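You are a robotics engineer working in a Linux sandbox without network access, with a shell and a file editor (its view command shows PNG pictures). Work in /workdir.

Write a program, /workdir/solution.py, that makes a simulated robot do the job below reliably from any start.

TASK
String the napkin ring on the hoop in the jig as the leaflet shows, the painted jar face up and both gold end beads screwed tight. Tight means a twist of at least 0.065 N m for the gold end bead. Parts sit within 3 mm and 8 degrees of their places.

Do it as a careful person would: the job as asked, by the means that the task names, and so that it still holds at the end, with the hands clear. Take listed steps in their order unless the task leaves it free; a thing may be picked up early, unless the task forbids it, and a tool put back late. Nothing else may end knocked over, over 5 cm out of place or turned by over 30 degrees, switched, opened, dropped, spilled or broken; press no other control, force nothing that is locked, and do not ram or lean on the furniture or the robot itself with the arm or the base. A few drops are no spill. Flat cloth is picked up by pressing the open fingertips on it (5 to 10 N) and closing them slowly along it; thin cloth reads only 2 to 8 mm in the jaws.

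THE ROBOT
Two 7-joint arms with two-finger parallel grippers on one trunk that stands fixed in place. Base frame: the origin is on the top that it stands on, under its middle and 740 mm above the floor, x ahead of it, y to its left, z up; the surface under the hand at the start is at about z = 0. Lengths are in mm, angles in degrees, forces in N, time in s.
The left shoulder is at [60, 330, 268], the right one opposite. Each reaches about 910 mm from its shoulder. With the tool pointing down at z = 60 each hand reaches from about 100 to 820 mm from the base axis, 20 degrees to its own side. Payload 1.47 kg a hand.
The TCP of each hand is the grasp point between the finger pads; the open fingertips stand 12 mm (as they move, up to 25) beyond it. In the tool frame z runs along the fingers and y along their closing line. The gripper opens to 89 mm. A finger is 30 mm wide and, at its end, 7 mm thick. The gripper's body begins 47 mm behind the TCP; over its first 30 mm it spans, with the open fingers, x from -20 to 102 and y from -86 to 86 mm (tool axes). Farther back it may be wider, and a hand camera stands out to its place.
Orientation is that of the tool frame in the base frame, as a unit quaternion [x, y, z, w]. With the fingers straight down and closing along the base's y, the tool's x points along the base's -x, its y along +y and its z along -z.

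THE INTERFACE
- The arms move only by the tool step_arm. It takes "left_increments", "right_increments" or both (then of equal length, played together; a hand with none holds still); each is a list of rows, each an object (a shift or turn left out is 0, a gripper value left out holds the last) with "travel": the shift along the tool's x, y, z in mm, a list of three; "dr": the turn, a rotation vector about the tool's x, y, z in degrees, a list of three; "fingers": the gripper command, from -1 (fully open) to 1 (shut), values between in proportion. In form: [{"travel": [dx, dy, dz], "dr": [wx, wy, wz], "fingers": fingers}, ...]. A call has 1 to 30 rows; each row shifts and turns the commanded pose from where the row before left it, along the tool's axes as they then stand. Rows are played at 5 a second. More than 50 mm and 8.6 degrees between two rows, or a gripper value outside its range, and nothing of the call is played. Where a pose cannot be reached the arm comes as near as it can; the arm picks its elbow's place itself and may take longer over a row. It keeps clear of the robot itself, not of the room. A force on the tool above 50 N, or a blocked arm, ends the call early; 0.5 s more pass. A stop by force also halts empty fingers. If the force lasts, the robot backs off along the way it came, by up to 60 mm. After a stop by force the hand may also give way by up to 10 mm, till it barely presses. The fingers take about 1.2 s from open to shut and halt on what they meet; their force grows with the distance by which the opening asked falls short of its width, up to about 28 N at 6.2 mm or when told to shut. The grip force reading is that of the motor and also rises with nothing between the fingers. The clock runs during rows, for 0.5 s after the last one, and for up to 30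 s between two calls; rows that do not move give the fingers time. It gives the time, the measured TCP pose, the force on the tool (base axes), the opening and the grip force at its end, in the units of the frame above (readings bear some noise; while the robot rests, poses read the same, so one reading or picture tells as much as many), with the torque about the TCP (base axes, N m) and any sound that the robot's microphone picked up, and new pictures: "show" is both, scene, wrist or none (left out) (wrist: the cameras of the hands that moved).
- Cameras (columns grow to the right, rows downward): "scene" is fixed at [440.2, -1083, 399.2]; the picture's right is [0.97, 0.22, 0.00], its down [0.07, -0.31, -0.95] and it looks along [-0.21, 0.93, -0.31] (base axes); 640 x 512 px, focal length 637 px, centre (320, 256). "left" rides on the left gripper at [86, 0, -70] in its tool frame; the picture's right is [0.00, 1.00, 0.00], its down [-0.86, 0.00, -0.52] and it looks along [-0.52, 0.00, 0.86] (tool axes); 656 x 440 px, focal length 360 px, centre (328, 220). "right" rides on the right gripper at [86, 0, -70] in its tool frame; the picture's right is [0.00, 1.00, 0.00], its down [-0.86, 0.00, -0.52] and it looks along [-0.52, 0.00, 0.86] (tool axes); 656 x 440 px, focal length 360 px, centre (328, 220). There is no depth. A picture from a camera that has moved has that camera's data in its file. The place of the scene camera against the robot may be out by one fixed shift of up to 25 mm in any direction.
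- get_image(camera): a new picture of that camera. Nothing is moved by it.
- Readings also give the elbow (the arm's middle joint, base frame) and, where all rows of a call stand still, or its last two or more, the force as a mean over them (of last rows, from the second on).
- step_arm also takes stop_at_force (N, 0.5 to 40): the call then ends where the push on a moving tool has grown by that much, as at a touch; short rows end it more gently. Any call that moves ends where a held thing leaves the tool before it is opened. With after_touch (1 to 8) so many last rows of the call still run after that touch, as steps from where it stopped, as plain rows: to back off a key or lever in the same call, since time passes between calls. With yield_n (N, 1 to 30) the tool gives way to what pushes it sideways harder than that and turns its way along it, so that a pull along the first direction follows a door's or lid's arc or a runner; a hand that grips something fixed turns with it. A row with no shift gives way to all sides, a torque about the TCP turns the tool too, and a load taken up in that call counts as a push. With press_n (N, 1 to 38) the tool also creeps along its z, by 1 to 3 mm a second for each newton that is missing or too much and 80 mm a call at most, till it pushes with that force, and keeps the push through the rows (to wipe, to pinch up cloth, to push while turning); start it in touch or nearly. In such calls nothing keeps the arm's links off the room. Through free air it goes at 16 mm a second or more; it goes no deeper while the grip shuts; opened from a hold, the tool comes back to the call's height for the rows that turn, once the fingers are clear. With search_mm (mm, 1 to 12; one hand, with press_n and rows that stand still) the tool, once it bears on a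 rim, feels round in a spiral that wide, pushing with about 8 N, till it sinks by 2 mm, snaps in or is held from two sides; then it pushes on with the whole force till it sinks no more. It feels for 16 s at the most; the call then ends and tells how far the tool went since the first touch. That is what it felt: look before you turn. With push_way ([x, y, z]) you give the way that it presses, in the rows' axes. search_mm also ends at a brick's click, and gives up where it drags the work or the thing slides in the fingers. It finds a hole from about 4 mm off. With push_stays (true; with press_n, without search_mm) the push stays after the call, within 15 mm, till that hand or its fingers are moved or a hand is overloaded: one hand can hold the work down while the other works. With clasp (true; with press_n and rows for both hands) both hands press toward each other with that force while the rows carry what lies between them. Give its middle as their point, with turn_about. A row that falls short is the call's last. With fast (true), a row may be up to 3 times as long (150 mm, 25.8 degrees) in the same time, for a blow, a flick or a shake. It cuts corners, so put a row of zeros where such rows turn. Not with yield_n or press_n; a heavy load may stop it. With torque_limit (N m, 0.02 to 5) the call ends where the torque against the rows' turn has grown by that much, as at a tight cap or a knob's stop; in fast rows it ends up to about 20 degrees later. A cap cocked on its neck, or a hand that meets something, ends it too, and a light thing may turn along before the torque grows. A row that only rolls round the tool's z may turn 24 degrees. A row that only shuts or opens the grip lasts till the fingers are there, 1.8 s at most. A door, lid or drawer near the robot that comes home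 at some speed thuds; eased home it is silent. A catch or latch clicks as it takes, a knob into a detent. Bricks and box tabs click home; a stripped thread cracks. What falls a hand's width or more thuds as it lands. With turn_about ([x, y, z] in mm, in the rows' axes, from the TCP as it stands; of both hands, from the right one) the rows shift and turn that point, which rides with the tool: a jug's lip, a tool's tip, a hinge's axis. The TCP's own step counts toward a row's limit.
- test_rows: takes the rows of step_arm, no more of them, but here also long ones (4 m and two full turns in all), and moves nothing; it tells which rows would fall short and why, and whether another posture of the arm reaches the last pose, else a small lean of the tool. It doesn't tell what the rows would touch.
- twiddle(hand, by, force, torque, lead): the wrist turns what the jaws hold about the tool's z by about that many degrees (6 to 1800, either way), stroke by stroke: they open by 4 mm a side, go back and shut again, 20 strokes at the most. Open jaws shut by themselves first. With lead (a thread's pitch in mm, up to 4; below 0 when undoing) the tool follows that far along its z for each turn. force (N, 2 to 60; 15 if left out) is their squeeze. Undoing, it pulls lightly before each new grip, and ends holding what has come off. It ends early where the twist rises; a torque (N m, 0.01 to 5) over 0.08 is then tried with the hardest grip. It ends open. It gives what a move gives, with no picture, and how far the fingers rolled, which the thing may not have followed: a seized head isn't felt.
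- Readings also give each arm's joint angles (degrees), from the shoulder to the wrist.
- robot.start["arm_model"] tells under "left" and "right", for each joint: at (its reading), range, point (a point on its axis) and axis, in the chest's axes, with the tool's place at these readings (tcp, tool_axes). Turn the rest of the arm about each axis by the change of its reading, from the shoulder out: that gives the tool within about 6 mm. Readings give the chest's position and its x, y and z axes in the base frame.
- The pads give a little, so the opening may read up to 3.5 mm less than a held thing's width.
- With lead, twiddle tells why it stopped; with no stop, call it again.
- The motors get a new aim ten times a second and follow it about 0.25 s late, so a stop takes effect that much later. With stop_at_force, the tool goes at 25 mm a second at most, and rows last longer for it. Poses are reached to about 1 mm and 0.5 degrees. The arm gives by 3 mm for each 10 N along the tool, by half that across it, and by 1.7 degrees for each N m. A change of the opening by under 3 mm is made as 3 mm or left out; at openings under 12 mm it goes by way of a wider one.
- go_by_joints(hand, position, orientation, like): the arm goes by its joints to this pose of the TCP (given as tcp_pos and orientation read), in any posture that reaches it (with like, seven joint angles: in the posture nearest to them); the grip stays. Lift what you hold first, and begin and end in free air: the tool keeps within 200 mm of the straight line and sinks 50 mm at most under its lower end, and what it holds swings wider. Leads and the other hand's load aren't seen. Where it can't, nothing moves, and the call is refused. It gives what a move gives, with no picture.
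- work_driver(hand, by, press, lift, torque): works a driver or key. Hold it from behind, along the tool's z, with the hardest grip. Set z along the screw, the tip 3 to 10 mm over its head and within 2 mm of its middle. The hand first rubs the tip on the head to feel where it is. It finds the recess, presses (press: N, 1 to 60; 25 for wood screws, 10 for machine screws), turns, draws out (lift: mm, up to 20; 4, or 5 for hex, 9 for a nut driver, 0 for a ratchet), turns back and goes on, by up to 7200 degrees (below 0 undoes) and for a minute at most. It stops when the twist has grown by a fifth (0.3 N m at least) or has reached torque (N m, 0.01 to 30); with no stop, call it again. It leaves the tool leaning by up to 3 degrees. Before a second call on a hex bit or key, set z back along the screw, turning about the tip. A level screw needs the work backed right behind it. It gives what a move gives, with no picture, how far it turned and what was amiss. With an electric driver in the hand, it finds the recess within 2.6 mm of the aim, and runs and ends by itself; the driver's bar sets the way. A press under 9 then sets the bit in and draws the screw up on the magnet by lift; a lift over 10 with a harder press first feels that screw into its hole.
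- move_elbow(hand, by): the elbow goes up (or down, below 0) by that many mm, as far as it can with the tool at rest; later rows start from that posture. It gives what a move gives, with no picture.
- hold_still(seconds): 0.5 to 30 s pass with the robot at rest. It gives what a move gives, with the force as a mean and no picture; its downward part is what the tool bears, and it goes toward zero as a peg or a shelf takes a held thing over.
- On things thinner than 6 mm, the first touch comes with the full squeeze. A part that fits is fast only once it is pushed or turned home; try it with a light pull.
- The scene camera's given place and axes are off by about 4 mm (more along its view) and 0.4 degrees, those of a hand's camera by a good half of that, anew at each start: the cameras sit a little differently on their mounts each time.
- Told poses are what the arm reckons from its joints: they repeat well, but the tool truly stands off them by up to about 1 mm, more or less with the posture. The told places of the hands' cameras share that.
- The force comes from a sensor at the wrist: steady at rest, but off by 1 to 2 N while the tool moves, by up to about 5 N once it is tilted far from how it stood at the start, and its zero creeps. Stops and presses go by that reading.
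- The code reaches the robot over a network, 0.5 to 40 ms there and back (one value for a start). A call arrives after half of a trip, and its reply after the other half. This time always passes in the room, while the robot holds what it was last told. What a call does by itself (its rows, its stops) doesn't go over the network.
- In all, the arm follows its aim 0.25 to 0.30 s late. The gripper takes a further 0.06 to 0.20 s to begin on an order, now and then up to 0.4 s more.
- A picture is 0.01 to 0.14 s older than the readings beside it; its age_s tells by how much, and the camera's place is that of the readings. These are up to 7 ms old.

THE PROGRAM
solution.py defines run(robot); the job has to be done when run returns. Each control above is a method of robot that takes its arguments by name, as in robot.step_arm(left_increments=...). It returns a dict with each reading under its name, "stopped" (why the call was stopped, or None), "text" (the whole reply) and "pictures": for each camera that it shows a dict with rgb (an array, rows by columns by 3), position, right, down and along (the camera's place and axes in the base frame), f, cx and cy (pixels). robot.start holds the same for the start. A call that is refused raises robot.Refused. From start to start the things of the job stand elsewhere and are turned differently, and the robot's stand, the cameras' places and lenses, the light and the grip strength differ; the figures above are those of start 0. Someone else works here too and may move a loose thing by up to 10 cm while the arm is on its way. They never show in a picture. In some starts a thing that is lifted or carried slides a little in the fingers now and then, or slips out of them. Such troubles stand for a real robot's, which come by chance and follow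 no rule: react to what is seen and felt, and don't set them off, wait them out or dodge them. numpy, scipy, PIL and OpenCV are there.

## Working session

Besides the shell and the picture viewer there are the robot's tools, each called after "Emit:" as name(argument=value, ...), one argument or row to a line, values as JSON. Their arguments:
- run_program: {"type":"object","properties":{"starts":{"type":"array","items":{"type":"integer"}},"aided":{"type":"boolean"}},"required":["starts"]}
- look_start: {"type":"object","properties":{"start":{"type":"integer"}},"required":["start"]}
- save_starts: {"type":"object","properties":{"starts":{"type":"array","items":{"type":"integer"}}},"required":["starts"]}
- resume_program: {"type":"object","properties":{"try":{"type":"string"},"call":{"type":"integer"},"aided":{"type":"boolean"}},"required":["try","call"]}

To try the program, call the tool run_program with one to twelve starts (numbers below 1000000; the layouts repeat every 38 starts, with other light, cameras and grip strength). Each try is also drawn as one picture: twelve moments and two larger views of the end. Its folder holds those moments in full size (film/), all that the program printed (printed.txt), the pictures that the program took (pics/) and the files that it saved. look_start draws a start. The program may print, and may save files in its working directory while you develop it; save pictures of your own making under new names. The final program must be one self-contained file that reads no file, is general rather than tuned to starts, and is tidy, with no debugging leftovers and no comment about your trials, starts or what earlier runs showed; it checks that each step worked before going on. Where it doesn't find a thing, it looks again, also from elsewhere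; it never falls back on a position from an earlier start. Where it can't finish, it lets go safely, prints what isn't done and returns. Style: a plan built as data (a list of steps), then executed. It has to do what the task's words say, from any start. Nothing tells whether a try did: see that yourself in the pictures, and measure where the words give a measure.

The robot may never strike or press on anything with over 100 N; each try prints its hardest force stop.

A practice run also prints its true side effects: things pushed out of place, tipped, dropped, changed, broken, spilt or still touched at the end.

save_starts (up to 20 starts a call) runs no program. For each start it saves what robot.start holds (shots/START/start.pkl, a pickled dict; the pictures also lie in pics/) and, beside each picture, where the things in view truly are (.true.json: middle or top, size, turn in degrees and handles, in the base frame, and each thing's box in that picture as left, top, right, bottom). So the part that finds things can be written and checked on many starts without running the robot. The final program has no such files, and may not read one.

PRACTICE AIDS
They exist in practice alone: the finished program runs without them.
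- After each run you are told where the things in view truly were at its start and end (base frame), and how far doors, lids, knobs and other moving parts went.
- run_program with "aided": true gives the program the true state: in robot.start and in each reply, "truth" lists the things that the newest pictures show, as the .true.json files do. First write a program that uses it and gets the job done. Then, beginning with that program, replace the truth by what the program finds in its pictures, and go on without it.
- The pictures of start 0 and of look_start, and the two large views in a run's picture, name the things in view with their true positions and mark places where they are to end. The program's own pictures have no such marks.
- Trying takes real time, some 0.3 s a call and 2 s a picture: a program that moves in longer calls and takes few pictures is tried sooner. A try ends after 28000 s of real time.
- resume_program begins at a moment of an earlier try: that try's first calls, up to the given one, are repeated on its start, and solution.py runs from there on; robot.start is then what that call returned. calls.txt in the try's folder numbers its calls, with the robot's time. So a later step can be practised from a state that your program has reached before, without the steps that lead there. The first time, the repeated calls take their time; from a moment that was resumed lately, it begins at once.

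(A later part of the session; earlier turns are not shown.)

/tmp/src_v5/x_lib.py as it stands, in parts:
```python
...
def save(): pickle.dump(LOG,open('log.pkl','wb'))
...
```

```bash
cd /workdir && cat src/f_hands.py src/g_job.py
```

```text
# ---------------------------------------------------------------- taking parts and putting them down

WIDTH = {"blue": 17.0, "white": 17.0, "gold": 13.3, "medallion": 57.6}  # the opening with the part held
AJAR = {"blue": 30.0, "white": 30.0, "gold": 25.0, "medallion": 74.0}  # the opening for passing round it
TIP_GAP = 1.8  # how far the fingertips stay above what a part stands on
HOVER = 58.0  # how far the TCP stays above the posts between them
STROKE = 120.0  # the turn of one stroke of screwing


@dataclass
class Hold:
    """A way to hold a part: with which arm and tool axes, and where in the tool frame the part then is.
    goal is the tool's axes at the hoop; with none, the part is to be set down again, with the tool at lean."""
    part: Part
    arm: Arm
    R: np.ndarray
    at: np.ndarray
    goal: np.ndarray = None
    lean: float = 0.0


def grips(kind):
    """Places for a bead between the pads, each with the leans that keep the fingers off the table."""
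    tip, inset = tip_reach(WIDTH[kind]), 3.5 if kind == "gold" else 4.5
    return [(np.array([0, 0, tip + TIP_GAP - MIDDLE[kind]]), np.array([0.0])),
            (np.array([inset - 15, 0, tip - inset]), np.array([-5.0, 8, 20, 35, 50, 60, 70])),
            (np.array([15 - inset, 0, tip - inset]), np.array([-25.0, -12, 0]))]


def approach(point, at, R):
    """Stops that lead the hand to where a point lies at a given place of the tool frame. The last stretch
    runs along the fingers, but straight down at a peg or where the fingers lie flat."""
    p = point - R @ at
    above = p + 18 * (UP if point[2] > 19 or R[2, 2] > -0.85 else -R[:, 2])
    return [above - 40 * R[:, 2], above, p]


def cheapest(options, effort):
    """Of options (cost, choice), the choice with the least sum of cost and effort; None if none can be done."""
    best, least = None, np.inf
    for cost, choice in sorted(options, key=lambda option: option[0]):
        if cost > least - 1:
            break
        total = cost + effort(choice)
        if total < least:
            best, least = choice, total
    return best


class Hands(Bench):
    """Takes parts up, and puts them down where they can be taken better."""

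    def __init__(self, robot):
        super().__init__(robot)
        self.hold = None

    def post_stops(self, arm, R, kind, post):
        """Two places with room for the hand from which the camera sees a post past what is held."""
        cloud, boxes = arm.obstacles(["hoop"]), hand_boxes(AJAR[kind])
        pairs = [self.tips[post] + HOVER * UP + np.outer(sides, R[:, 1]) for sides in ((-45, 45), (80, 18), (-80, -18))]
        return max(pairs, key=lambda pair: min(10, *(arm.hand_gap(p, R, boxes, cloud, 0)[0] for p in pair)))

    def post_effort(self, arm, R, kind, posts):
        stops = [stop for post in posts for stop in self.post_stops(arm, R, kind, post)]
        low = np.r_[self.tips[posts].mean(0)[:2], SEAT[kind] + 17]
        rolls = np.linspace(0, STROKE, 5) if kind == "gold" else [0]
        poses = [(stop, R) for stop in stops] + [(low, R @ turn("z", roll)) for roll in rolls]
        return arm.effort(poses, AJAR[kind], ["hoop"])

    def post_axes(self, kind, post):
        """For each arm that is fit to bring a bead to a post, the easiest tool axes for that."""
        axes = tool_axes(np.arange(0, 360, 20))
        efforts = np.array([[self.post_effort(arm, R, kind, [post]) for R in axes] for arm in self.arms])
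        if np.isinf(efforts.min()):
            raise Trouble("no hand can get at the post")
        return {arm: axes[np.argmin(row)] for arm, row in zip(self.arms, efforts) if row.min() < efforts.min() + 3}

    def hold_effort(self, hold):
        part = hold.part
        without = [part] + list(BOARDS) * bool(part.at[2] > 11)
        poses = [(stop, hold.R) for stop in approach(part.at, hold.at, hold.R)]
        return hold.arm.effort(poses, AJAR[part.kind], without)

    def bead_holds(self, bead, post):
        """Holds for a bead, with their costs: those that take it to a post first, then those that right it most."""
        goals, options = self.post_axes(bead.kind, post), []
        if bead.kind == "gold" and not self.mounted and norm(bead.at - self.jig.at) < 80:
            goals = {}  # the medallion would come to lie over it
        for arm, (at, leans) in itertools.product(self.arms, grips(bead.kind)):
            for lean, yaw in grid(leans, heading(bead.hole) + np.arange(0, 360, 15)):
                R = tool_axes(yaw, lean)
                tilts = tilt(bead.kind, tool_axes(yaw, leans) @ (bead.hole @ R))
                costs = np.where(tilts < 22, 10 + tilts / 6, 20 + tilts / 8)
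                costs += (abs(lean) + abs(leans)) / 70 + (at[0] != 0)
                goal = goals.get(arm) if at[0] == 0 and tilts[0] < 1 else None
                options.append(((costs.min() if goal is None else 0) + 0.5 * arm.parked,
                                Hold(bead, arm, R, at, goal, leans[np.argmin(costs)])))
        return options

    def medallion_holds(self, part):
        """Holds for the medallion, with their costs: those that take it to the hoop, then those that only lift it."""
        depth = min(10.0, part.at[2] - 8 * (part.at[2] > 9) - 0.8)
        at, options = np.array([0, 0, tip_reach(WIDTH["medallion"]) - depth]), []
        for arm, side, flip in itertools.product(self.arms, (0, 180), (0, 180)):
            goal = tool_axes(part.yaw + wrap(self.jig.yaw - part.yaw, 180) + side + flip)
            options.append((self.post_effort(arm, goal, "medallion", [0, 1]) + flip / 60,
                            Hold(part, arm, tool_axes(part.yaw + side), at, goal)))
        least = min(cost for cost, _ in options)
        return options + [(least + 7, Hold(part, hold.arm, hold.R, at)) for _, hold in options[::2]]

    def sight(self, part, view):
        """Measures a part's place anew, just before it is taken."""
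        if part.kind == "medallion":
            x, share = fit_medallion([view], np.r_[part.at, 0, 0, part.yaw], (2, 2, 0.5, 2, 2, 3), [0])
            at, there = x[:3], share > 0.5 and abs(x[5] - part.yaw) < 5
        else:
            at, clarity = spot_ball([view], part.kind, part.at, (6, 6, 0))
            at, there = fit_ball([view], part.kind, at, (1, 1, 0.1))[0], clarity > 0.75
        if not there or norm(at - part.at) > 4:
            self.room.stale = True
            raise Trouble(f"the {part.kind} part is no longer where it was")
        part.at = at

    def take(self, hold):
        """Looks at a part once more, grips it and lifts it."""
        part, arm, R = hold.part, hold.arm, hold.R
        arm.go(approach(part.at, hold.at, R)[0], R, AJAR[part.kind])
        self.sight(part, arm.look())
        out, above, down = approach(part.at, hold.at, R)
        try:
            arm.glide(out, above, pace=12, stop_at_force=8)
            if arm.feel(down, pace=1.5):
                if arm.aim[0][2] > down[2] + 2:
                    raise Trouble(f"the fingers touched something by the {part.kind} part")
                arm.glide(arm.aim[0] + UP)
            arm.fingers(0)
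            if abs(arm.opening() - WIDTH[part.kind]) > 2.5:
                arm.fingers(AJAR[part.kind])
                raise Trouble(f"the fingers didn't close on the {part.kind} part")
            hold.at = (part.at - arm.pose()[0]) @ R * [1, 0, 1]
            self.hold = hold
            half = np.array([43, 29, 5]) if part.kind == "medallion" else RADIUS[part.kind]
            arm.load = np.array([[hold.at - half, hold.at + half]])
            self.forget(part)
        except Trouble:
            arm.mishaps.append((out, R))
            part.hole = None
            raise
        finally:
            arm.shift(above, out, pace=8)
        self.check_hold()

    def check_hold(self):
        hold = self.hold
        if abs(hold.arm.opening() - WIDTH[hold.part.kind]) > 3.5:
            raise Trouble(f"the {hold.part.kind} part has slipped in the fingers")

    def let_go(self):
        hold, self.hold = self.hold, None
        hold.arm.load = hold.arm.load[:0]
        hold.arm.fingers(AJAR[hold.part.kind])

    def free_spots(self, arm):
        """Places on the table with room all round, within easy reach, and their costs."""
        cloud = np.vstack([self.room.cloud()] + [other.column() for other in self.arms])
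        room = np.array([(norm(cloud[:, :2] - spot[:2]) - cloud[:, 3]).min() for spot in self.ground])
        worker = min(self.arms, key=lambda other: abs(norm((self.jig.at - other.kinematics.shoulder)[:2]) - 450))
        costs = np.maximum(130 - room, 0) / 12 + norm(self.ground - self.jig.at) / 250
        for each in (arm, worker):
            costs += ((norm((self.ground - each.kinematics.shoulder)[:, :2]) - 430) / 170) ** 2
        best = np.argsort(np.where(room > 55, costs, np.inf))[:24:2]
        return zip(self.ground[best], costs[best])

    def put_down(self):
        """Sets what is held on a free spot of the table."""
        hold = self.hold
        part, arm, kind = hold.part, hold.arm, hold.part.kind
        rise = RADIUS.get(kind, 8) * UP

        def effort(choice):
            spot, R = choice
            return arm.effort([(stop, R) for stop in approach(spot + rise, hold.at, R)], AJAR[kind])

        choice = cheapest([(cost, (spot, tool_axes(yaw, hold.lean)))
                           for spot, cost in self.free_spots(arm) for yaw in range(0, 360, 30)], effort)
        if choice is None:
            raise Trouble("there is no free spot within reach")
        spot, R = choice
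        out, above, down = approach(spot + rise, hold.at, R)
        arm.go(out, R)
        arm.glide(above, pace=10)
        arm.feel(down - 10 * UP, pace=0.8)
        self.let_go()
        self.note(Part(kind, spot + MIDDLE[kind] * UP, yaw=heading(R[:, 0])))
        arm.glide(above, out, pace=8)

    def recover(self):
        """Frees the hands after a step has failed."""
        if self.hold:
            self.hold.arm.fingers(0)
            if self.hold.arm.opening() > 5:
                self.put_down()
            else:
                self.let_go()
                self.room.stale = True

    def loose(self, kind, known=()):
        """The likeliest loose part of a kind, inspected. Faint traces count only right after a survey."""
        fresh = self.room.stale
        if fresh:
            self.survey()
        for part in [part for part in self.parts if part.kind == kind and part not in known
                     and (fresh or part in self.room.things)]:
            if part in self.parts and (self.inspect_medallion(part) if kind == "medallion" else
                                       part.hole is not None or self.inspect(part)):
                if all(norm(part.at - other.at) > 11 for other in known):
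                    return part
        self.room.stale = True
        raise Trouble(f"no {kind} part is to be seen")

    def set_out(self, kind, posts):
        """For each post, a hold that takes a part there. Parts that lie badly are first moved to a free spot."""
        holds = []
        for post in posts:
            for _ in range(6):
                part = self.loose(kind, [hold.part for hold in holds])
                options = self.medallion_holds(part) if kind == "medallion" else self.bead_holds(part, post)
                hold = cheapest(options, self.hold_effort)
                if hold is None:
                    self.room.stale = True
                    raise Trouble(f"no hand can get at the {kind} part")
                if hold.goal is not None:
                    holds.append(hold)
                    break
                self.take(hold)
                self.put_down()
            else:
                raise Trouble(f"the {kind} part won't lie as it has to")
        return holds


# ---------------------------------------------------------------- the job

TIGHT = 0.1  # N m
SLIDE = {"blue": 6.0, "white": 6.0, "gold": 3.3}  # how far a bead may slide along the fingers and still be threaded
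NUDGES = np.vstack([[0, 0, 0], 1.3 * ring(4)[[0, 2, 1, 3]]])


class Job(Hands):
    """The steps of the job, and their checks."""

    def __init__(self, robot):
        super().__init__(robot)
        self.unchecked = None  # the arm and the tool axes of a try at the hoop whose outcome hasn't been seen yet

    def views_of_post(self, arm, R, kind, post):
        first, second = self.post_stops(arm, R, kind, post)
        opening = None if self.hold else AJAR[kind]
        if norm(arm.aim[0] - first) > 150 or angle(arm.aim[1][:, 0], R[:, 0]) > 1 or arm.aim[0][2] < first[2] - 1:
            arm.go(first, R, opening)
        elif opening:
            arm.fingers(opening)
        views = []
        for stop in (first, second):
            arm.glide(stop, pace=30)
            views.append(arm.look())
        return views

    def fit_top(self, views, spread):
        """The place of the medallion on the hoop as six numbers, and the share of its outline that shows."""
        guess = np.r_[self.tips.mean(0)[:2], SEAT["medallion"], 0, 0, heading(self.tips[1] - self.tips[0])]
        return fit_medallion(views, guess, spread, grid([-2, 2], [-2, 2], [0], [0], [0], [0]))

    def find_post(self, arm, R, kind, post):
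        """Measures where a post's tip stands, with the hand that is to bring a part to it."""
        views = self.views_of_post(arm, R, kind, post)
        if kind == "gold":
            # The tip hardly shows in its eyelet, which has play round it: the eyelet counts half.
            x, share = self.fit_top(views, (2, 2, 0.1, 1, 0.3, 1))
            if share < 0.4:
                raise Trouble("the medallion doesn't show in its place")
            at, axes = placed(x)
            self.tips[post, :2] = (self.tips[post] + at + axes @ EYELETS[post])[:2] / 2
        else:
            tip, score = spot_post(views, self.tips[post], 72 if kind == "medallion" else 64)
            if score < 0.2:
                raise Trouble("the post doesn't show")
            self.tips[post] = tip
        return self.tips[post].copy()

    def lower(self, point, at):
        """Lowers what is held down the post, or both posts, at a point. Where it stops high, a light pull tells
        whether it has caught on all the same, for then the hoop's weight shows; if not, it is tried beside."""
        arm, kind = self.hold.arm, self.hold.part.kind
        R = arm.aim[1]
        self.unchecked = arm, R
        for nudge in NUDGES:
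            on_tip = point + MIDDLE[kind] * UP - R @ (at + nudge)
            seat = np.r_[on_tip[:2], SEAT[kind] - R[2] @ at]
            arm.glide(on_tip + 10 * UP, on_tip + 5 * UP, pace=10)
            alone = arm.weight()
            touched = arm.feel(seat - 6 * UP, pace=0.8)
            self.check_hold()
            if touched and arm.pose()[0][2] - seat[2] < min((on_tip[2] - seat[2]) / 2, 7):
                return
            arm.glide(arm.aim[0] + 4 * UP, pace=2)
            if arm.weight() > alone + 0.35:
                arm.shift(seat - 6 * UP, pace=0.8, stop_at_force=5)
                return
            arm.glide(on_tip + 10 * UP, pace=4)
        raise Trouble(f"the {kind} part doesn't go down the post")

    def leave(self, arm):
        arm.glide(np.r_[arm.aim[0][:2], self.tips[0][2] + HOVER], pace=10)

    def thread(self, kind, post):
        """Brings a bead down a post; a gold one also gets its first twist."""
        hold, = self.set_out(kind, [post])
        arm, R = hold.arm, hold.goal
        self.take(hold)
        tip = self.find_post(arm, R, kind, post)
        arm.glide(tip + HOVER * UP, pace=30)
        self.check_hold()
        view = arm.look().within(*arm.pose())
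        at = fit_ball([view], kind, spot_ball([view], kind, hold.at, (0, 0, 9))[0], (0.2, 0.2, 1))[0]
        if norm(at - hold.at) > SLIDE[kind]:
            raise Trouble(f"the {kind} bead has slid too far in the fingers")
        self.lower(tip, at)
        if kind == "gold":
            arm.swing(R @ turn("z", STROKE), pace=6, about=at * [1, 1, 0], torque_limit=TIGHT)
        self.let_go()
        self.leave(arm)

    def threaded(self, kind, post):
        """Whether a bead shows in its seat."""
        seat = np.r_[self.tips[post][:2], SEAT[kind]]
        return spot_ball(self.views_of_post(*self.unchecked, kind, post), kind, seat, (3, 3, 3))[1] > 0.9

    def mount(self):
        """Brings the medallion down both posts, turned no more than it has to be."""
        hold, = self.set_out("medallion", [0])
        arm, R = hold.arm, hold.goal
        self.take(hold)
        tips = np.array([self.find_post(arm, R, "medallion", post) for post in (0, 1)])
        if abs(norm(tips[1] - tips[0]) - 70) > 1.5:
            raise Trouble("the posts don't show at their distance")
        arm.glide(tips.mean(0) + HOVER * UP, pace=30)
        self.check_hold()
        p, R = arm.pose()
        x, share = fit_medallion([arm.look()], np.r_[p + R @ hold.at, 0, 0, heading(R[:, 0])], (1, 1, 3, 2, 6, 8),
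                                 grid([0], [0], [-6, -3, 0, 3], [0], [-8, 0, 8], [-12, -6, 0, 6, 12]))
        if share < 0.5 or abs(x[4]) > 12:
            raise Trouble("the medallion has slid in the fingers")
        at, axes = placed(x * [1, 1, 1, 0, 1, 1])
        arm.swing(turn("z", x[5] + wrap(heading(tips[1] - tips[0]) - x[5], 180)) @ axes.T @ R)
        self.lower(tips.mean(0), (at - p) @ R)
        self.room.things["hoop"] = self.hoop(True)
        self.let_go()
        self.leave(arm)

    def on_hoop(self):
        """Whether the medallion shows in its seat, face up."""
        views = [[], *self.views_round(self.jig.at + SEAT["medallion"] * UP, "hoop", 2, lowest=0.6)][-1]
        if not views:
            raise Trouble("the hoop can't be looked at")
        x, share = self.fit_top(views, (2, 2, 2, 4, 2, 2))
        seated = bool(share > 0.56 and abs(x[2] - SEAT["medallion"]) < 4 and abs(x[3]) < 15 and abs(x[4]) < 7)
        self.mounted |= seated
        return seated

    @contextmanager
    def at_cap(self, post):
        """Lowers open fingers round the place of a post's gold bead, and afterwards opens and lifts them."""
        arm, R = min(self.post_axes("gold", post).items(), key=lambda choice: choice[0].parked)
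        views = self.views_of_post(arm, R, "gold", post)
        seat = np.r_[self.tips[post][:2], SEAT["gold"]]
        at = fit_ball(views, "gold", spot_ball(views, "gold", seat, (2, 2, 1))[0], (1, 1, 0.3))[0]
        down = np.r_[(at + seat)[:2] / 2, SEAT["medallion"] + TIP_GAP + tip_reach(WIDTH["gold"])]
        arm.glide(down + 35 * UP, down + 15 * UP)
        try:
            if arm.feel(down):
                if arm.aim[0][2] > down[2] + 2:
                    raise Trouble("the fingers touched the hoop")
                arm.glide(arm.aim[0] + 1.5 * UP)
            yield arm
        finally:
            arm.fingers(AJAR["gold"])
            self.leave(arm)

    def capped(self, kind, post):
        """Whether the fingers feel a gold bead on a post."""
        with self.at_cap(post) as arm:
            arm.fingers(WIDTH[kind] - 6)
            return abs(arm.opening() - WIDTH[kind]) < 2.5

    def tighten(self, post):
        """Screws a gold bead down stroke by stroke, till the twist stops two strokes running."""
        with self.at_cap(post) as arm:
            R, was_stopped = arm.aim[1], False
            for _ in range(16):
                arm.fingers(0)
                if abs(arm.opening() - WIDTH["gold"]) > 2.5:
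                    raise Trouble("the fingers didn't close on the gold bead")
                stopped = arm.swing(R @ turn("z", STROKE), pace=4, torque_limit=TIGHT)
                if stopped and was_stopped and angle(arm.aim[1][:, 0], R[:, 0]) < 25:
                    return
                was_stopped = stopped
                arm.fingers(AJAR["gold"])
                arm.swing(R, pace=20)
        raise Trouble("the gold bead doesn't get tight")

    def stand_back(self):
        """Sees that the ring still stands in the jig, and takes both hands to their rests."""
        if not self.on_hoop():
            raise Trouble("the ring doesn't show in the jig")
        self.park()

    def park(self):
        for arm in self.arms:
            with suppress(Trouble):
                arm.park()

    def give_up(self):
        """Sets down what is still held, right where the hand is, and draws the hands back."""
        if self.hold:
            arm = self.hold.arm
            high = arm.aim[0]
            with suppress(Trouble):
                arm.feel(high * [1, 1, 0], pace=1.5)
            self.let_go()
            with suppress(Trouble):
                arm.shift(high)
        self.park()


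@dataclass
class Step:
    """What to do, and how to see that it is done; without a check, an action that ends well has checked itself."""
    text: str
    action: callable
    check: callable = None
    arguments: tuple = ()


PLAN = [Step("raise the hands", Job.get_ready),
        Step("find the parts", Job.survey),
        Step("set the gold end beads out clear of the hoop", Job.set_out, None, ("gold", [0, 1])),
        Step("thread a blue bead on the first post", Job.thread, Job.threaded, ("blue", 0)),
        Step("thread a blue bead on the second post", Job.thread, Job.threaded, ("blue", 1)),
        Step("thread a white bead on the first post", Job.thread, Job.threaded, ("white", 0)),
        Step("thread a white bead on the second post", Job.thread, Job.threaded, ("white", 1)),
        Step("lay the medallion over both posts", Job.mount, Job.on_hoop),
        Step("set a gold end bead on the first post", Job.thread, Job.capped, ("gold", 0)),
        Step("screw the first gold end bead tight", Job.tighten, None, (0,)),
        Step("set a gold end bead on the second post", Job.thread, Job.capped, ("gold", 1)),
        Step("screw the second gold end bead tight", Job.tighten, None, (1,)),
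        Step("look the ring over and draw the hands clear", Job.stand_back)]
TRIES = 12


def carry_out(job, step):
    """Tries a step till it is seen to be done; tells whether it is."""
    for _ in range(TRIES):
        try:
            job.recover()
            if job.unchecked:
                done, job.unchecked = step.check(job, *step.arguments), None
                if done:
                    return True
            step.action(job, *step.arguments)
            if step.check is None:
                return True
        except (Trouble, job.robot.Refused, ValueError, IndexError) as trouble:  # the last two: a fit with no data
            print(f"{step.text}: {trouble}")
    return False


def run(robot):
    job = Job(robot)
    left = list(itertools.dropwhile(lambda step: carry_out(job, step), PLAN))
    if left:
        job.give_up()
        print("Not done: " + "; ".join(step.text for step in left) + ".")
    else:
        print("The napkin ring is strung and both end beads are tight.")
```

```bash
cd /workdir && cat src/a_head.py src/b_geom.py src/e_bench.py
```

```text
"""Strings the napkin ring on the hoop in its jig: on each post a blue bead, a white bead,
then the jar medallion over both, then a gold end bead screwed tight on each.

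Lengths are in mm, angles in degrees, forces in N, all in the robot's base frame.
"""
import copy
import functools
import itertools
from contextlib import contextmanager, suppress
from dataclasses import dataclass

import cv2
import numpy as np
from scipy import ndimage
from scipy.spatial.transform import Rotation

# ---------------------------------------------------------------- geometry

UP = np.array([0.0, 0.0, 1.0])


class Trouble(Exception):
    """A move or a check has failed."""


def turn(axis, degrees):
    """Rotation matrix, or a stack of them, about the x, y or z axis."""
    a = np.radians(np.asarray(degrees, float))
    i, j = {"x": (1, 2), "y": (2, 0), "z": (0, 1)}[axis]
    R = np.tile(np.eye(3), a.shape + (1, 1))
    R[..., i, i] = R[..., j, j] = np.cos(a)
    R[..., j, i] = np.sin(a)
    R[..., i, j] = -np.sin(a)
    return R


def tool_axes(yaw, lean=0.0):
    """Fingers down, the camera looking toward yaw; a positive lean lifts the camera."""
    return turn("z", yaw) @ turn("y", lean) @ np.diag([-1.0, 1.0, -1.0])


def norm(v):
    return np.linalg.norm(v, axis=-1)


def unit(v):
    return v / np.maximum(norm(v), 1e-9)[..., None]


def wrap(degrees, period=360.0):
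    return (degrees + period / 2) % period - period / 2


def heading(v):
    return np.degrees(np.arctan2(v[1], v[0]))


def angle(a, b):
    return np.degrees(np.arccos(np.clip(np.sum(unit(a) * unit(b), -1), -1, 1)))


def grid(*axes):
    """All points of a grid, one a row."""
    return np.stack(np.meshgrid(*axes, indexing="ij"), -1).reshape(-1, len(axes)).astype(float)


def ring(count):
    """Unit vectors round the z axis."""
    return turn("z", np.arange(count) * 360.0 / count)[:, :, 0]


def all_ways(count):
    """Unit vectors spread evenly over the sphere."""
    z = 1 - (2 * np.arange(count) + 1) / count
    return turn("z", np.arange(count) * 137.508)[:, :, 0] * np.sqrt(1 - z * z)[:, None] + np.outer(z, UP)


@dataclass
class Frame:
    """Where a thing stands: a point of it and its turn about the vertical."""
    at: np.ndarray
    yaw: float

    def place(self, local):
        return self.at + np.asarray(local, float) @ turn("z", self.yaw).T

    def local(self, points):
        return (np.asarray(points, float) - self.at) @ turn("z", self.yaw)


# ---------------------------------------------------------------- the arm's build

UPPER_ARM = np.array([52.5, 0.0, 293.0])
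FOREARM = np.array([-77.5, 0.0, 342.5])
WRIST = np.array([-76.0, 0.0, 246.7])
# Balls (x, y, z, radius) that fill each link, in the frame that Kinematics.frames gives for it.
LINKS = [np.array(link, float) for link in (
    [[0, 0, 0, 56], [0, 76, 0, 50], [0, 76, 55, 50], [0, 76, 110, 50], [0, 0, 110, 54], [0, 0, 165, 50]],
    [[15, -5, 220, 52], [52, 8, 293, 54], [52, -62, 293, 52]],
    [[-40, -65, 40, 48], [-77, -58, 85, 52], [-77, 0, 85, 50], [-77, 0, 130, 48], [-77, 0, 175, 46]],
    [[0, -18, -120, 46], [0, -44, -80, 44], [0, -46, -40, 44], [0, -44, 0, 47]],
    [[0, 6, 0, 48], [-38, 0, 0, 46], [-76, 0, -10, 48], [-76, 0, 30, 44], [-76, 0, 70, 44]])]
OPEN = 88.8


def tip_reach(opening):
    """How far the fingertips stand beyond the TCP."""
    return float(np.interp(opening, [0, 13, 22, 31, 44, 55, 67, 78, OPEN],
                           [24.3, 25.3, 25.4, 24.9, 23.6, 21.9, 19.5, 16.4, 12.4]))


def hand_boxes(opening):
    """The gripper with its camera as boxes (low corner, high corner) in the tool frame."""
    pad, tip = opening / 2, tip_reach(opening)
    boxes = [((-16, -pad - 46, -70), (16, pad + 46, tip - 56)),
             ((-24, -53, -100), (24, 53, -45)),
             ((-38, -54, -160), (38, 54, -80)),
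             ((-55, -20, -130), (-20, 20, -82)),
             ((20, -16, -125), (104, 16, -50))]
    for thick, top, end in ((7, tip - 12, tip), (13.5, tip - 38, tip - 12), (30, tip - 58, tip - 38)):
        boxes += [((-15, pad, top), (15, pad + thick, end)), ((-15, -pad - thick, top), (15, -pad, end))]
    return np.array(boxes, float)


class Kinematics:
    """Forward and inverse kinematics of one arm."""

    def __init__(self, start, side):
        model = start["arm_model"][side]
        self.shoulder = np.add(model["point"][0], start["chest position"])
        sign = np.sign(model["axis"][0][2])
        self.signs = np.array([sign, 1, sign, 1, sign, 1, sign])
        self.range = np.array(model["range"], float)

    def frames(self, q):
        """Origin and axes of each link, from the shoulder to the wrist, for joint angles q (one set or many)."""
        q = np.asarray(q, float) * self.signs
        root = turn("z", q[..., 0]) @ turn("y", q[..., 1])
        upper = root @ turn("z", q[..., 2])
        fore = upper @ turn("y", q[..., 3])
        fork = fore @ turn("z", q[..., 4])
        elbow = self.shoulder + upper @ UPPER_ARM
        wrist = elbow + fore @ FOREARM
        return [(self.shoulder, root), (self.shoulder, upper), (elbow, fore), (wrist, fork),
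                (wrist, fork @ turn("y", q[..., 5]))]

    def forward(self, q):
        """The TCP and the tool's axes in a posture."""
        wrist, hand = self.frames(q)[-1]
        return wrist + hand @ WRIST, hand @ turn("z", q[6] * self.signs[6] + 180)

    def links(self, q):
        """Balls that fill the arm in a posture, from the shoulder to the gripper."""
        return np.vstack([np.column_stack([at + link[:, :3] * [1, self.signs[0], 1] @ axes.T, link[:, 3]])
                          for (at, axes), link in zip(self.frames(q), LINKS)])

    def inverse(self, p, R):
        """Postures that reach a pose, found in closed form for each of many last joint angles."""
        q7 = np.arange(-165.0, 166.0, 3.0)
        hand = R @ turn("z", -q7 - 180)
        span = p - hand @ WRIST - self.shoulder
        bend = (norm(span) ** 2 - norm(UPPER_ARM) ** 2 - norm(FOREARM) ** 2) / (2 * norm(UPPER_ARM) * norm(FOREARM))
        q7, hand, span, bend = (a[np.abs(bend) < 0.97] for a in (q7, hand, span, bend))
        q4 = np.degrees(np.arccos(bend)) + angle(UPPER_ARM, FOREARM)
        knee = turn("y", q4)
        line, side = unit(UPPER_ARM + knee @ FOREARM), np.broadcast_to([0.0, 1.0, 0.0], span.shape)
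        rest = np.stack([line, np.cross(side, line), side], 1)
        fore = np.einsum("nij,nj->ni", rest, knee[:, :, 2])
        # The elbow swings round the shoulder-wrist line till the forearm is square to the wrist's hinge.
        line, hinge = unit(span), hand[:, :, 1]
        along = np.sum(line * hinge, 1)
        across = hinge - along[:, None] * line
        swing = -fore[:, 0] * along / (fore[:, 1] * np.maximum(norm(across), 1e-9))
        found = []
        for way in (1, -1):
            aside = way * np.sqrt(np.clip(1 - swing ** 2, 0, 1))
            out = swing[:, None] * unit(across) + aside[:, None] * np.cross(line, unit(across))
            upper = np.stack([line, out, np.cross(line, out)], -1) @ rest
            W = np.swapaxes(upper @ knee, 1, 2) @ hand
            q = np.degrees([np.arctan2(upper[:, 1, 2], upper[:, 0, 2]), np.arccos(np.clip(upper[:, 2, 2], -1, 1)),
                            np.arctan2(upper[:, 2, 1], -upper[:, 2, 0]), np.radians(q4),
                            np.arctan2(-W[:, 0, 1], W[:, 1, 1]), np.arctan2(-W[:, 2, 0], W[:, 2, 2]),
                            np.radians(q7)]).T[np.abs(swing) <= 1]
            found += [q, wrap(q * [1, -1, 1, 1, 1, 1, 1] + [180, 0, 180, 0, 0, 0, 0])]
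        q = np.vstack(found) * self.signs
        return q[self.slack(q).min(1) > 4]

    def slack(self, q):
        return np.minimum(q - self.range[:, 0], self.range[:, 1] - q)

    def strain(self, q):
        """How awkward postures are: elbow low, links twisted, wrist flipped, joints near their ends."""
        _, _, (elbow, _), (wrist, _), _ = self.frames(q)
        line = unit(wrist - self.shoulder)
        out = elbow - self.shoulder
        out = unit(out - np.sum(out * line, -1)[..., None] * line)
        swing = angle(out, UP - line[..., 2:] * line)
        tight = np.clip(1 - self.slack(q) / [25, 25, 25, 18, 25, 25, 45], 0, 1)
        flipped = np.clip((np.abs(q[..., 4]) - 80) / 40, 0, 1)
        twisted = (q[..., 2] / 90) ** 2 + (q[..., 4] / 90) ** 2
        return (swing / 30) ** 2 + twisted + 4 * flipped + 3 * (tight ** 2).sum(-1)


# ---------------------------------------------------------------- what is in the way

def balls(points, radius):
    points = np.reshape(points, (-1, 3))
    return np.column_stack([points, np.full(len(points), float(radius))])


def block(low, high, radius):
    """Balls that line the inside of a box."""
    low, high = np.add(low, radius), np.subtract(high, radius)
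    points = grid(*[np.linspace(a, b, int(np.ceil((b - a) / (1.2 * radius))) + 1) for a, b in zip(low, high)])
    return points[(np.isclose(points, low) | np.isclose(points, high)).any(1)]


def rod(a, b, radius):
    return balls(np.linspace(a, b, int(norm(np.subtract(b, a)) / radius) + 2), radius)


def trunk():
    """The camera mast between the arms, with its foot and bracket."""
    foot = np.vstack([ring(36) * 44 + z * UP for z in (6, 15, 25, 35)] + [ring(18) * 30 + z * UP for z in (50, 70)])
    return np.vstack([balls(foot, 9), balls(block((-110, -27, 82), (82, 27, 98), 8), 13),
                      rod((0, 0, 98), (-150, 0, 700), 26)])


class Room:
    """Obstacles by name, as balls (x, y, z, radius). The hand keeps over level; stale: things may have moved."""

    def __init__(self):
        self.things = {"trunk": trunk()}
        self.level, self.stale = 0.0, True

    def cloud(self, without=()):
        return np.vstack([points for name, points in self.things.items() if name not in without])


def hand_gap(cloud, p, R, boxes, level=0.0):
    """Least distances of the hand at a pose from the obstacles and from the level below."""
    middle, half = boxes.mean(1), (boxes[:, 1] - boxes[:, 0]) / 2
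    height = (p[2] + middle @ R[2] - half @ np.abs(R[2])).min() - level
    local = (cloud[:, :3] - p) @ R
    near = (np.abs(local - [30, 0, -65]) < np.add([120, 135, 135], cloud[:, 3:])).all(1)
    outside = np.maximum(np.abs(local[near, None] - middle) - half, 0)
    gaps = np.sqrt(np.einsum("ijk,ijk->ij", outside, outside).min(1, initial=1e6)) - cloud[near, 3]
    return gaps.min(initial=40.0), height


def ball_gap(a, b):
    squares = (a[:, :3] ** 2).sum(1)[:, None] + (b[:, :3] ** 2).sum(1) - 2 * a[:, :3] @ b[:, :3].T
    return (np.sqrt(np.maximum(squares, 0)) - a[:, 3:] - b[:, 3]).min()


def in_sight(cloud, eye, point, margin):
    """Whether the line of sight to a point passes all obstacles by a margin, but for its last stretch."""
    way, length = unit(eye - point), norm(eye - point)
    along = np.clip((cloud[:, :3] - point) @ way, 14, length)
    return (norm(cloud[:, :3] - point - along[:, None] * way) - cloud[:, 3]).min() > margin


# ---------------------------------------------------------------- the bench and what lies on it

# Where the left camera stands for the survey (x, y), with the tool's yaw and lean; the right one mirrors it.
SURVEY = [(400, 440, -150, 25), (560, 290, -170, 31), (720, 110, 170, 31),
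          (470, 60, 180, 25), (320, 130, -160, 10), (250, 60, -170, 20)]


# Heights of a part's middle (of the medallion's top) over what it stands on, and in its place on the hoop.
MIDDLE = {"blue": 8.0, "white": 8.0, "gold": 5.4, "medallion": THICKNESS}
SEAT = {"blue": 45.8, "white": 62.3, "medallion": 74.8, "gold": 82.1}
PEG = 22.0


@dataclass(eq=False)
class Part:
    """A loose part. hole is the way that a bead's hole opens, once it has been inspected."""
    kind: str
    at: np.ndarray
    hole: np.ndarray = None
    yaw: float = 0.0

    def balls(self):
        if self.kind != "medallion":
            return balls(self.at, RADIUS[self.kind] + 2 * (self.hole is None))
        points = np.vstack([ring(24) * 25, ring(12) * 15, [[0, 0, 0]], grid([-38, -32, 32, 38], [-3, 3], [0])])
        return balls(Frame(self.at, self.yaw).place(points - 2.5 * UP), 4)


def tilt(kind, hole):
    """How far a bead is from standing as it has to on a post."""
    off = angle(hole, -UP)
    return off if kind == "gold" else np.minimum(off, 180 - off)


def shown_from(way):
    """How well each of WAYS on a ball shows to a camera that stands this way from it."""
    return np.clip((WAYS @ way - 0.35) / 0.25, 0, 1)


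class Bench:
    """Both arms, and what is known of the things before them."""

    def __init__(self, robot):
        self.robot, self.room = robot, Room()
        self.arms = [Arm(robot, side, self.room) for side in ("left", "right")]
        self.arms[0].other, self.arms[1].other = self.arms[::-1]
        self.jig = self.tips = self.ground = None
        self.parts, self.surveys, self.mounted = [], 0, False

    def get_ready(self):
        """Takes both hands above all that stands on the table, each to its rest."""
        self.room.level = 285
        for arm in self.arms:
            if arm.aim[0][2] < 330:
                arm.shift(np.r_[arm.aim[0][:2], 330], pace=30)
        for arm in self.arms:
            arm.park()

    def overview(self):
        """Pictures of the whole table from above, each time from somewhat different places."""
        offset, views = turn("z", 140 * self.surveys)[:, 0] * 45 * (self.surveys > 0), []
        self.surveys += 1
        for arm in sorted(self.arms, key=lambda arm: arm.parked):
            shots = []
            for x, y, yaw, lean in SURVEY:
                R = tool_axes(arm.sign * yaw, lean)
                with suppress(Trouble):
                    arm.go(np.array([x, arm.sign * y, 435.0]) + offset - R @ CAMERA_AT, R, OPEN)
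                    shots.append((arm.picture(), *arm.pose(), arm.opening()))
            if not arm.mount.known and not (shots and arm.mount.calibrate([shot[0] for shot in shots])):
                raise Trouble(f"the {arm.side} camera doesn't show its fingers")
            views += [arm.mount.view(*shot) for shot in shots]
        if len(views) < len(SURVEY):
            raise Trouble("the table can't be looked at")
        for arm in self.arms:
            hide(views, np.vstack([ring(12) * 70 + arm.kinematics.shoulder * [1, 1, z] for z in (0, 1.2)]))
        hide(views, np.vstack([ring(12) * 55, ring(12) * 55 + 40 * UP]))  # the mast's foot
        hide(views, grid([-110, 85], [-30, 30], [75, 105]))  # its bracket
        return views

    def hoop(self, covered):
        """The posts with their beads, and with the medallion where they are covered, as an obstacle."""
        top = Part("medallion", self.jig.at + SEAT["medallion"] * UP, yaw=self.jig.yaw)
        return np.vstack([rod(tip - 40 * UP, tip, 9) for tip in self.tips] + [top.balls()] * covered)

    def survey(self):
        """Finds the leaflet, the jig, the boards and the loose parts."""
        views = self.overview()
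        things = self.find_fixtures(views)
        found = self.find_parts(views, things)
        self.parts = [part for part, _ in found]
        self.room.things = {**things, **{part: part.balls() for part, likely in found if likely}}
        self.room.level, self.room.stale = 20, False

    def find_fixtures(self, views):
        """The leaflet, the jig and the hoop as obstacles; they are then blanked in the views."""
        stand, score = find_stand(views)
        if score < 0.9:
            raise Trouble("the leaflet isn't in sight")
        if self.jig is None:
            jig, score = find_jig(Chart(views, 3.0))
            if score < 0.7:
                raise Trouble("the jig isn't in sight")
            self.jig, self.tips = jig, jig.place(POSTS)
        stand.yaw += 180 * (stand.local(self.jig.at)[1] > 0)
        hide(views, stand.place(STAND * [1.04, 1.08, 1.04]))
        hide(views, self.jig.place(grid([-50, 50], [-19, 19], [0, 31])))
        for tip in self.tips:
            hide(views, tip + grid([-10, 10], [-10, 10], [-50, 8]))
        if self.mounted:
            hide(views, self.jig.at + SEAT["medallion"] * UP + ring(16) * 33)
        along, up = grid(np.linspace(-210, 210, 30), np.linspace(0, 1, 21)).T
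        faces = [np.column_stack([along, y + up * (38.5 - y), up * 265]) for y in (-90, 90)]
        return {"trunk": trunk(), "leaflet": balls(stand.place(np.vstack(faces)), 14),
                "jig": np.vstack([balls(self.jig.place(block((-49, -18, 0), (49, 18, 30), 5)), 6),
                                  balls(self.jig.place(grid([-66, -58, 58, 66], [-8, 0, 8], [0])), 5)]),
                "hoop": self.hoop(self.mounted)}

    def find_parts(self, views, things):
        """The loose parts, each with whether it is more than a faint trace. Their boards are added to things."""
        fine = Chart(views, 2.0)
        depth, self.ground = find_table(fine)
        taken, found = fine.inside(self.jig, 73, 18) | (depth == 0) | (norm(fine.points) < 58), []
        for arm in self.arms:  # its column, and the socket behind that
            foot = Frame(arm.kinematics.shoulder * [1, 1, 0], 0)
            taken |= (norm(fine.points - foot.at) < 70) | (norm(fine.points - foot.place([-75, 0, 0])) < 40)
        medallion, score = find_medallion(Chart(views, 3.0))
        if score > 1.0 and not self.mounted:
            found.append((Part("medallion", medallion.at, yaw=medallion.yaw), True))
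            hide(views, medallion.place(np.vstack([ring(16) * 30, grid([-43, 43], [-7, 7], [0])])))
            taken |= fine.inside(medallion, 44, 8) | fine.inside(medallion, 24, 24)
        for name, (board, score) in find_boards(Chart(views, 3.0)).items():
            (x, y), pegs = BOARDS[name]
            if found and name == "medallion board" and norm(medallion.at - board.at) < 45:
                board.yaw += 90 * np.round((medallion.yaw - board.yaw) / 90)
            if score > 0.45:
                board = fit_board(views, board, x, y)
                pegs = board.place(pegs)
                things[name] = balls(board.place(block((-x, -y, 0), (x, y, 8), 4)), 4.3)
                things[name + " pegs"] = np.vstack([balls(pegs + 10 * UP, 5), balls(pegs + 19 * UP, 4)])
        for kind in RADIUS:
            found += [(Part(kind, at), score > (0.25 if rank < 2 else 0.5))
                      for rank, (at, score) in enumerate(find_beads(fine, kind, taken))]
        return found

    def forget(self, part):
        self.parts = [other for other in self.parts if other is not part]
        self.room.things.pop(part, None)

    def note(self, part):
        """Keeps a part's new place, in the stead of whatever was thought to lie there."""
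        for other in self.parts:
            if other is part or norm(other.at - part.at) < 11:
                self.forget(other)
        self.parts.insert(0, part)
        self.room.things[part] = part.balls()

    def look_at(self, point, gain, own):
        """A close view of a point, from the open side that gain rates highest; None where no side gains."""
        options = []
        for azimuth, rise, distance in grid(np.arange(0, 360, 20), (22, 35, 50, 65, 85), (140, 190, 250)):
            way = turn("z", azimuth) @ turn("y", -rise)[:, 0]
            R = tool_axes(azimuth + 180, rise + CAMERA_TILT - 90)
            worth = gain(way) * np.sqrt(140 / distance)
            for arm in self.arms:
                change = angle(R[:, 1], arm.aim[1][:, 1]) / 1800 + 0.3 * arm.parked
                span = norm((point - arm.kinematics.shoulder)[:2])
                options.append((worth * (1 - change - abs(span - 420) / 1000), arm, point + distance * way, R))
        cloud, boxes = self.room.cloud([own]), hand_boxes(OPEN)
        for worth, arm, eye, R in sorted(options, key=lambda option: -option[0]):
            if worth <= 0:
                break
            p = eye - R @ CAMERA_AT
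            if in_sight(cloud, eye, point, 5) and min(arm.hand_gap(p, R, boxes, arm.obstacles(), self.room.level)) > 14:
                posture, strain = arm.posture(p, R)
                if strain < 4.5 and not arm.mishaps_near(p, R):
                    with suppress(Trouble):
                        arm.travel(posture, OPEN)
                        return arm.look()
        return None

    def views_round(self, point, own, most, lowest=-0.6):
        """Yields a growing list of close views of a point, each from the side that adds most to those before."""
        unseen, views = (WAYS[:, 2] > lowest) * 1.0, []
        for _ in range(most):
            view = self.look_at(point, lambda way: unseen @ shown_from(way), own)
            if view is None:
                return
            unseen *= 1 - 0.85 * shown_from(-view.way_to(point))
            views.append(view)
            yield views

    def inspect(self, bead):
        """Looks at a bead from several sides for its place and its hole; tells whether it is there."""
        kind, at, surfaces = bead.kind, None, []
        for views in self.views_round(bead.at, bead, 8 if kind == "gold" else 5):
            if at is None:
                spot, _ = spot_ball(views, kind, np.r_[bead.at[:2], 15], (15, 15, 11))
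                spot, clarity = spot_ball(views, kind, spot, (6, 6, 4))
                if clarity < 0.6 or len(views) > 4:
                    break
                if clarity < 1 or len(views) < 2 or not RADIUS[kind] - 3 < spot[2] < 32:
                    continue
                at = spot
            at = fit_ball(views, kind, at, (1, 1, 1))[0]
            surfaces += [surface(view, kind, at) for view in views[len(surfaces):]]
            hole, clarity = (-UP, 1) if kind != "gold" and abs(at[2] - PEG) < 2.5 else find_hole(surfaces, kind)
            if clarity >= 1 and len(views) > 1 + (kind == "gold"):
                break
        if at is None:
            self.forget(bead)
            return False
        upright = tilt(kind, hole) < 30 or kind == "gold" and clarity < 1
        levels = np.r_[np.array([0, 8]) + (MIDDLE[kind] if upright else RADIUS[kind] - 0.6), PEG]
        level = levels[np.argmin(np.abs(levels - at[2]))]
        if abs(level - at[2]) < 2.5:
            at = fit_ball(views, kind, np.r_[at[:2], level], (1, 1, 0.02))[0]
        bead.at, bead.hole = at, -UP if upright else hole
        self.note(bead)
        return True

    def inspect_medallion(self, medallion):
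        """Looks at the medallion from two sides for its place and its turn; tells whether it is there."""
        views = [[], *self.views_round(medallion.at, medallion, 2, lowest=0.3)][-1]
        share = 0
        if len(views) == 2:
            frame, _ = find_medallion(Chart(views, 1.5, medallion.at[:2] + [[-66], [66]]))
            changes = grid([0], [0], [-2, 2], [0], [0], np.arange(0, 180, 15))
            x, share = fit_medallion(views, np.r_[frame.at, 0, 0, frame.yaw], (3, 3, 4, 5, 5, 8), changes)
        if share < 0.5:
            self.forget(medallion)
            return False
        medallion.at, medallion.yaw = x[:3], x[5]
        self.note(medallion)
        return True
```

```bash
cd /workdir && ls runs/039_start380/pics | grep -E '^(33|34|35|36|37)[0-9].*png' | tr '\n' ' '; python3 -c "
from PIL import Image
import glob
fs=[f for n in (346,354,356,358,360,362,371,373) for f in glob.glob(f'runs/039_start380/pics/{n}_*.png')]
W=Image.new('RGB',(656*3,440*3))
for i,f in enumerate(fs): W.paste(Image.open(f),(656*(i%3),440*(i//3)))
W.save('v/e.png'); print(fs)
"
```

```text
330_left.png 336_left.png 344_left.png 346_left.png 348_left.png 357_left.png 359_left.png 374_right.png ['runs/039_start380/pics/346_left.png']
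```

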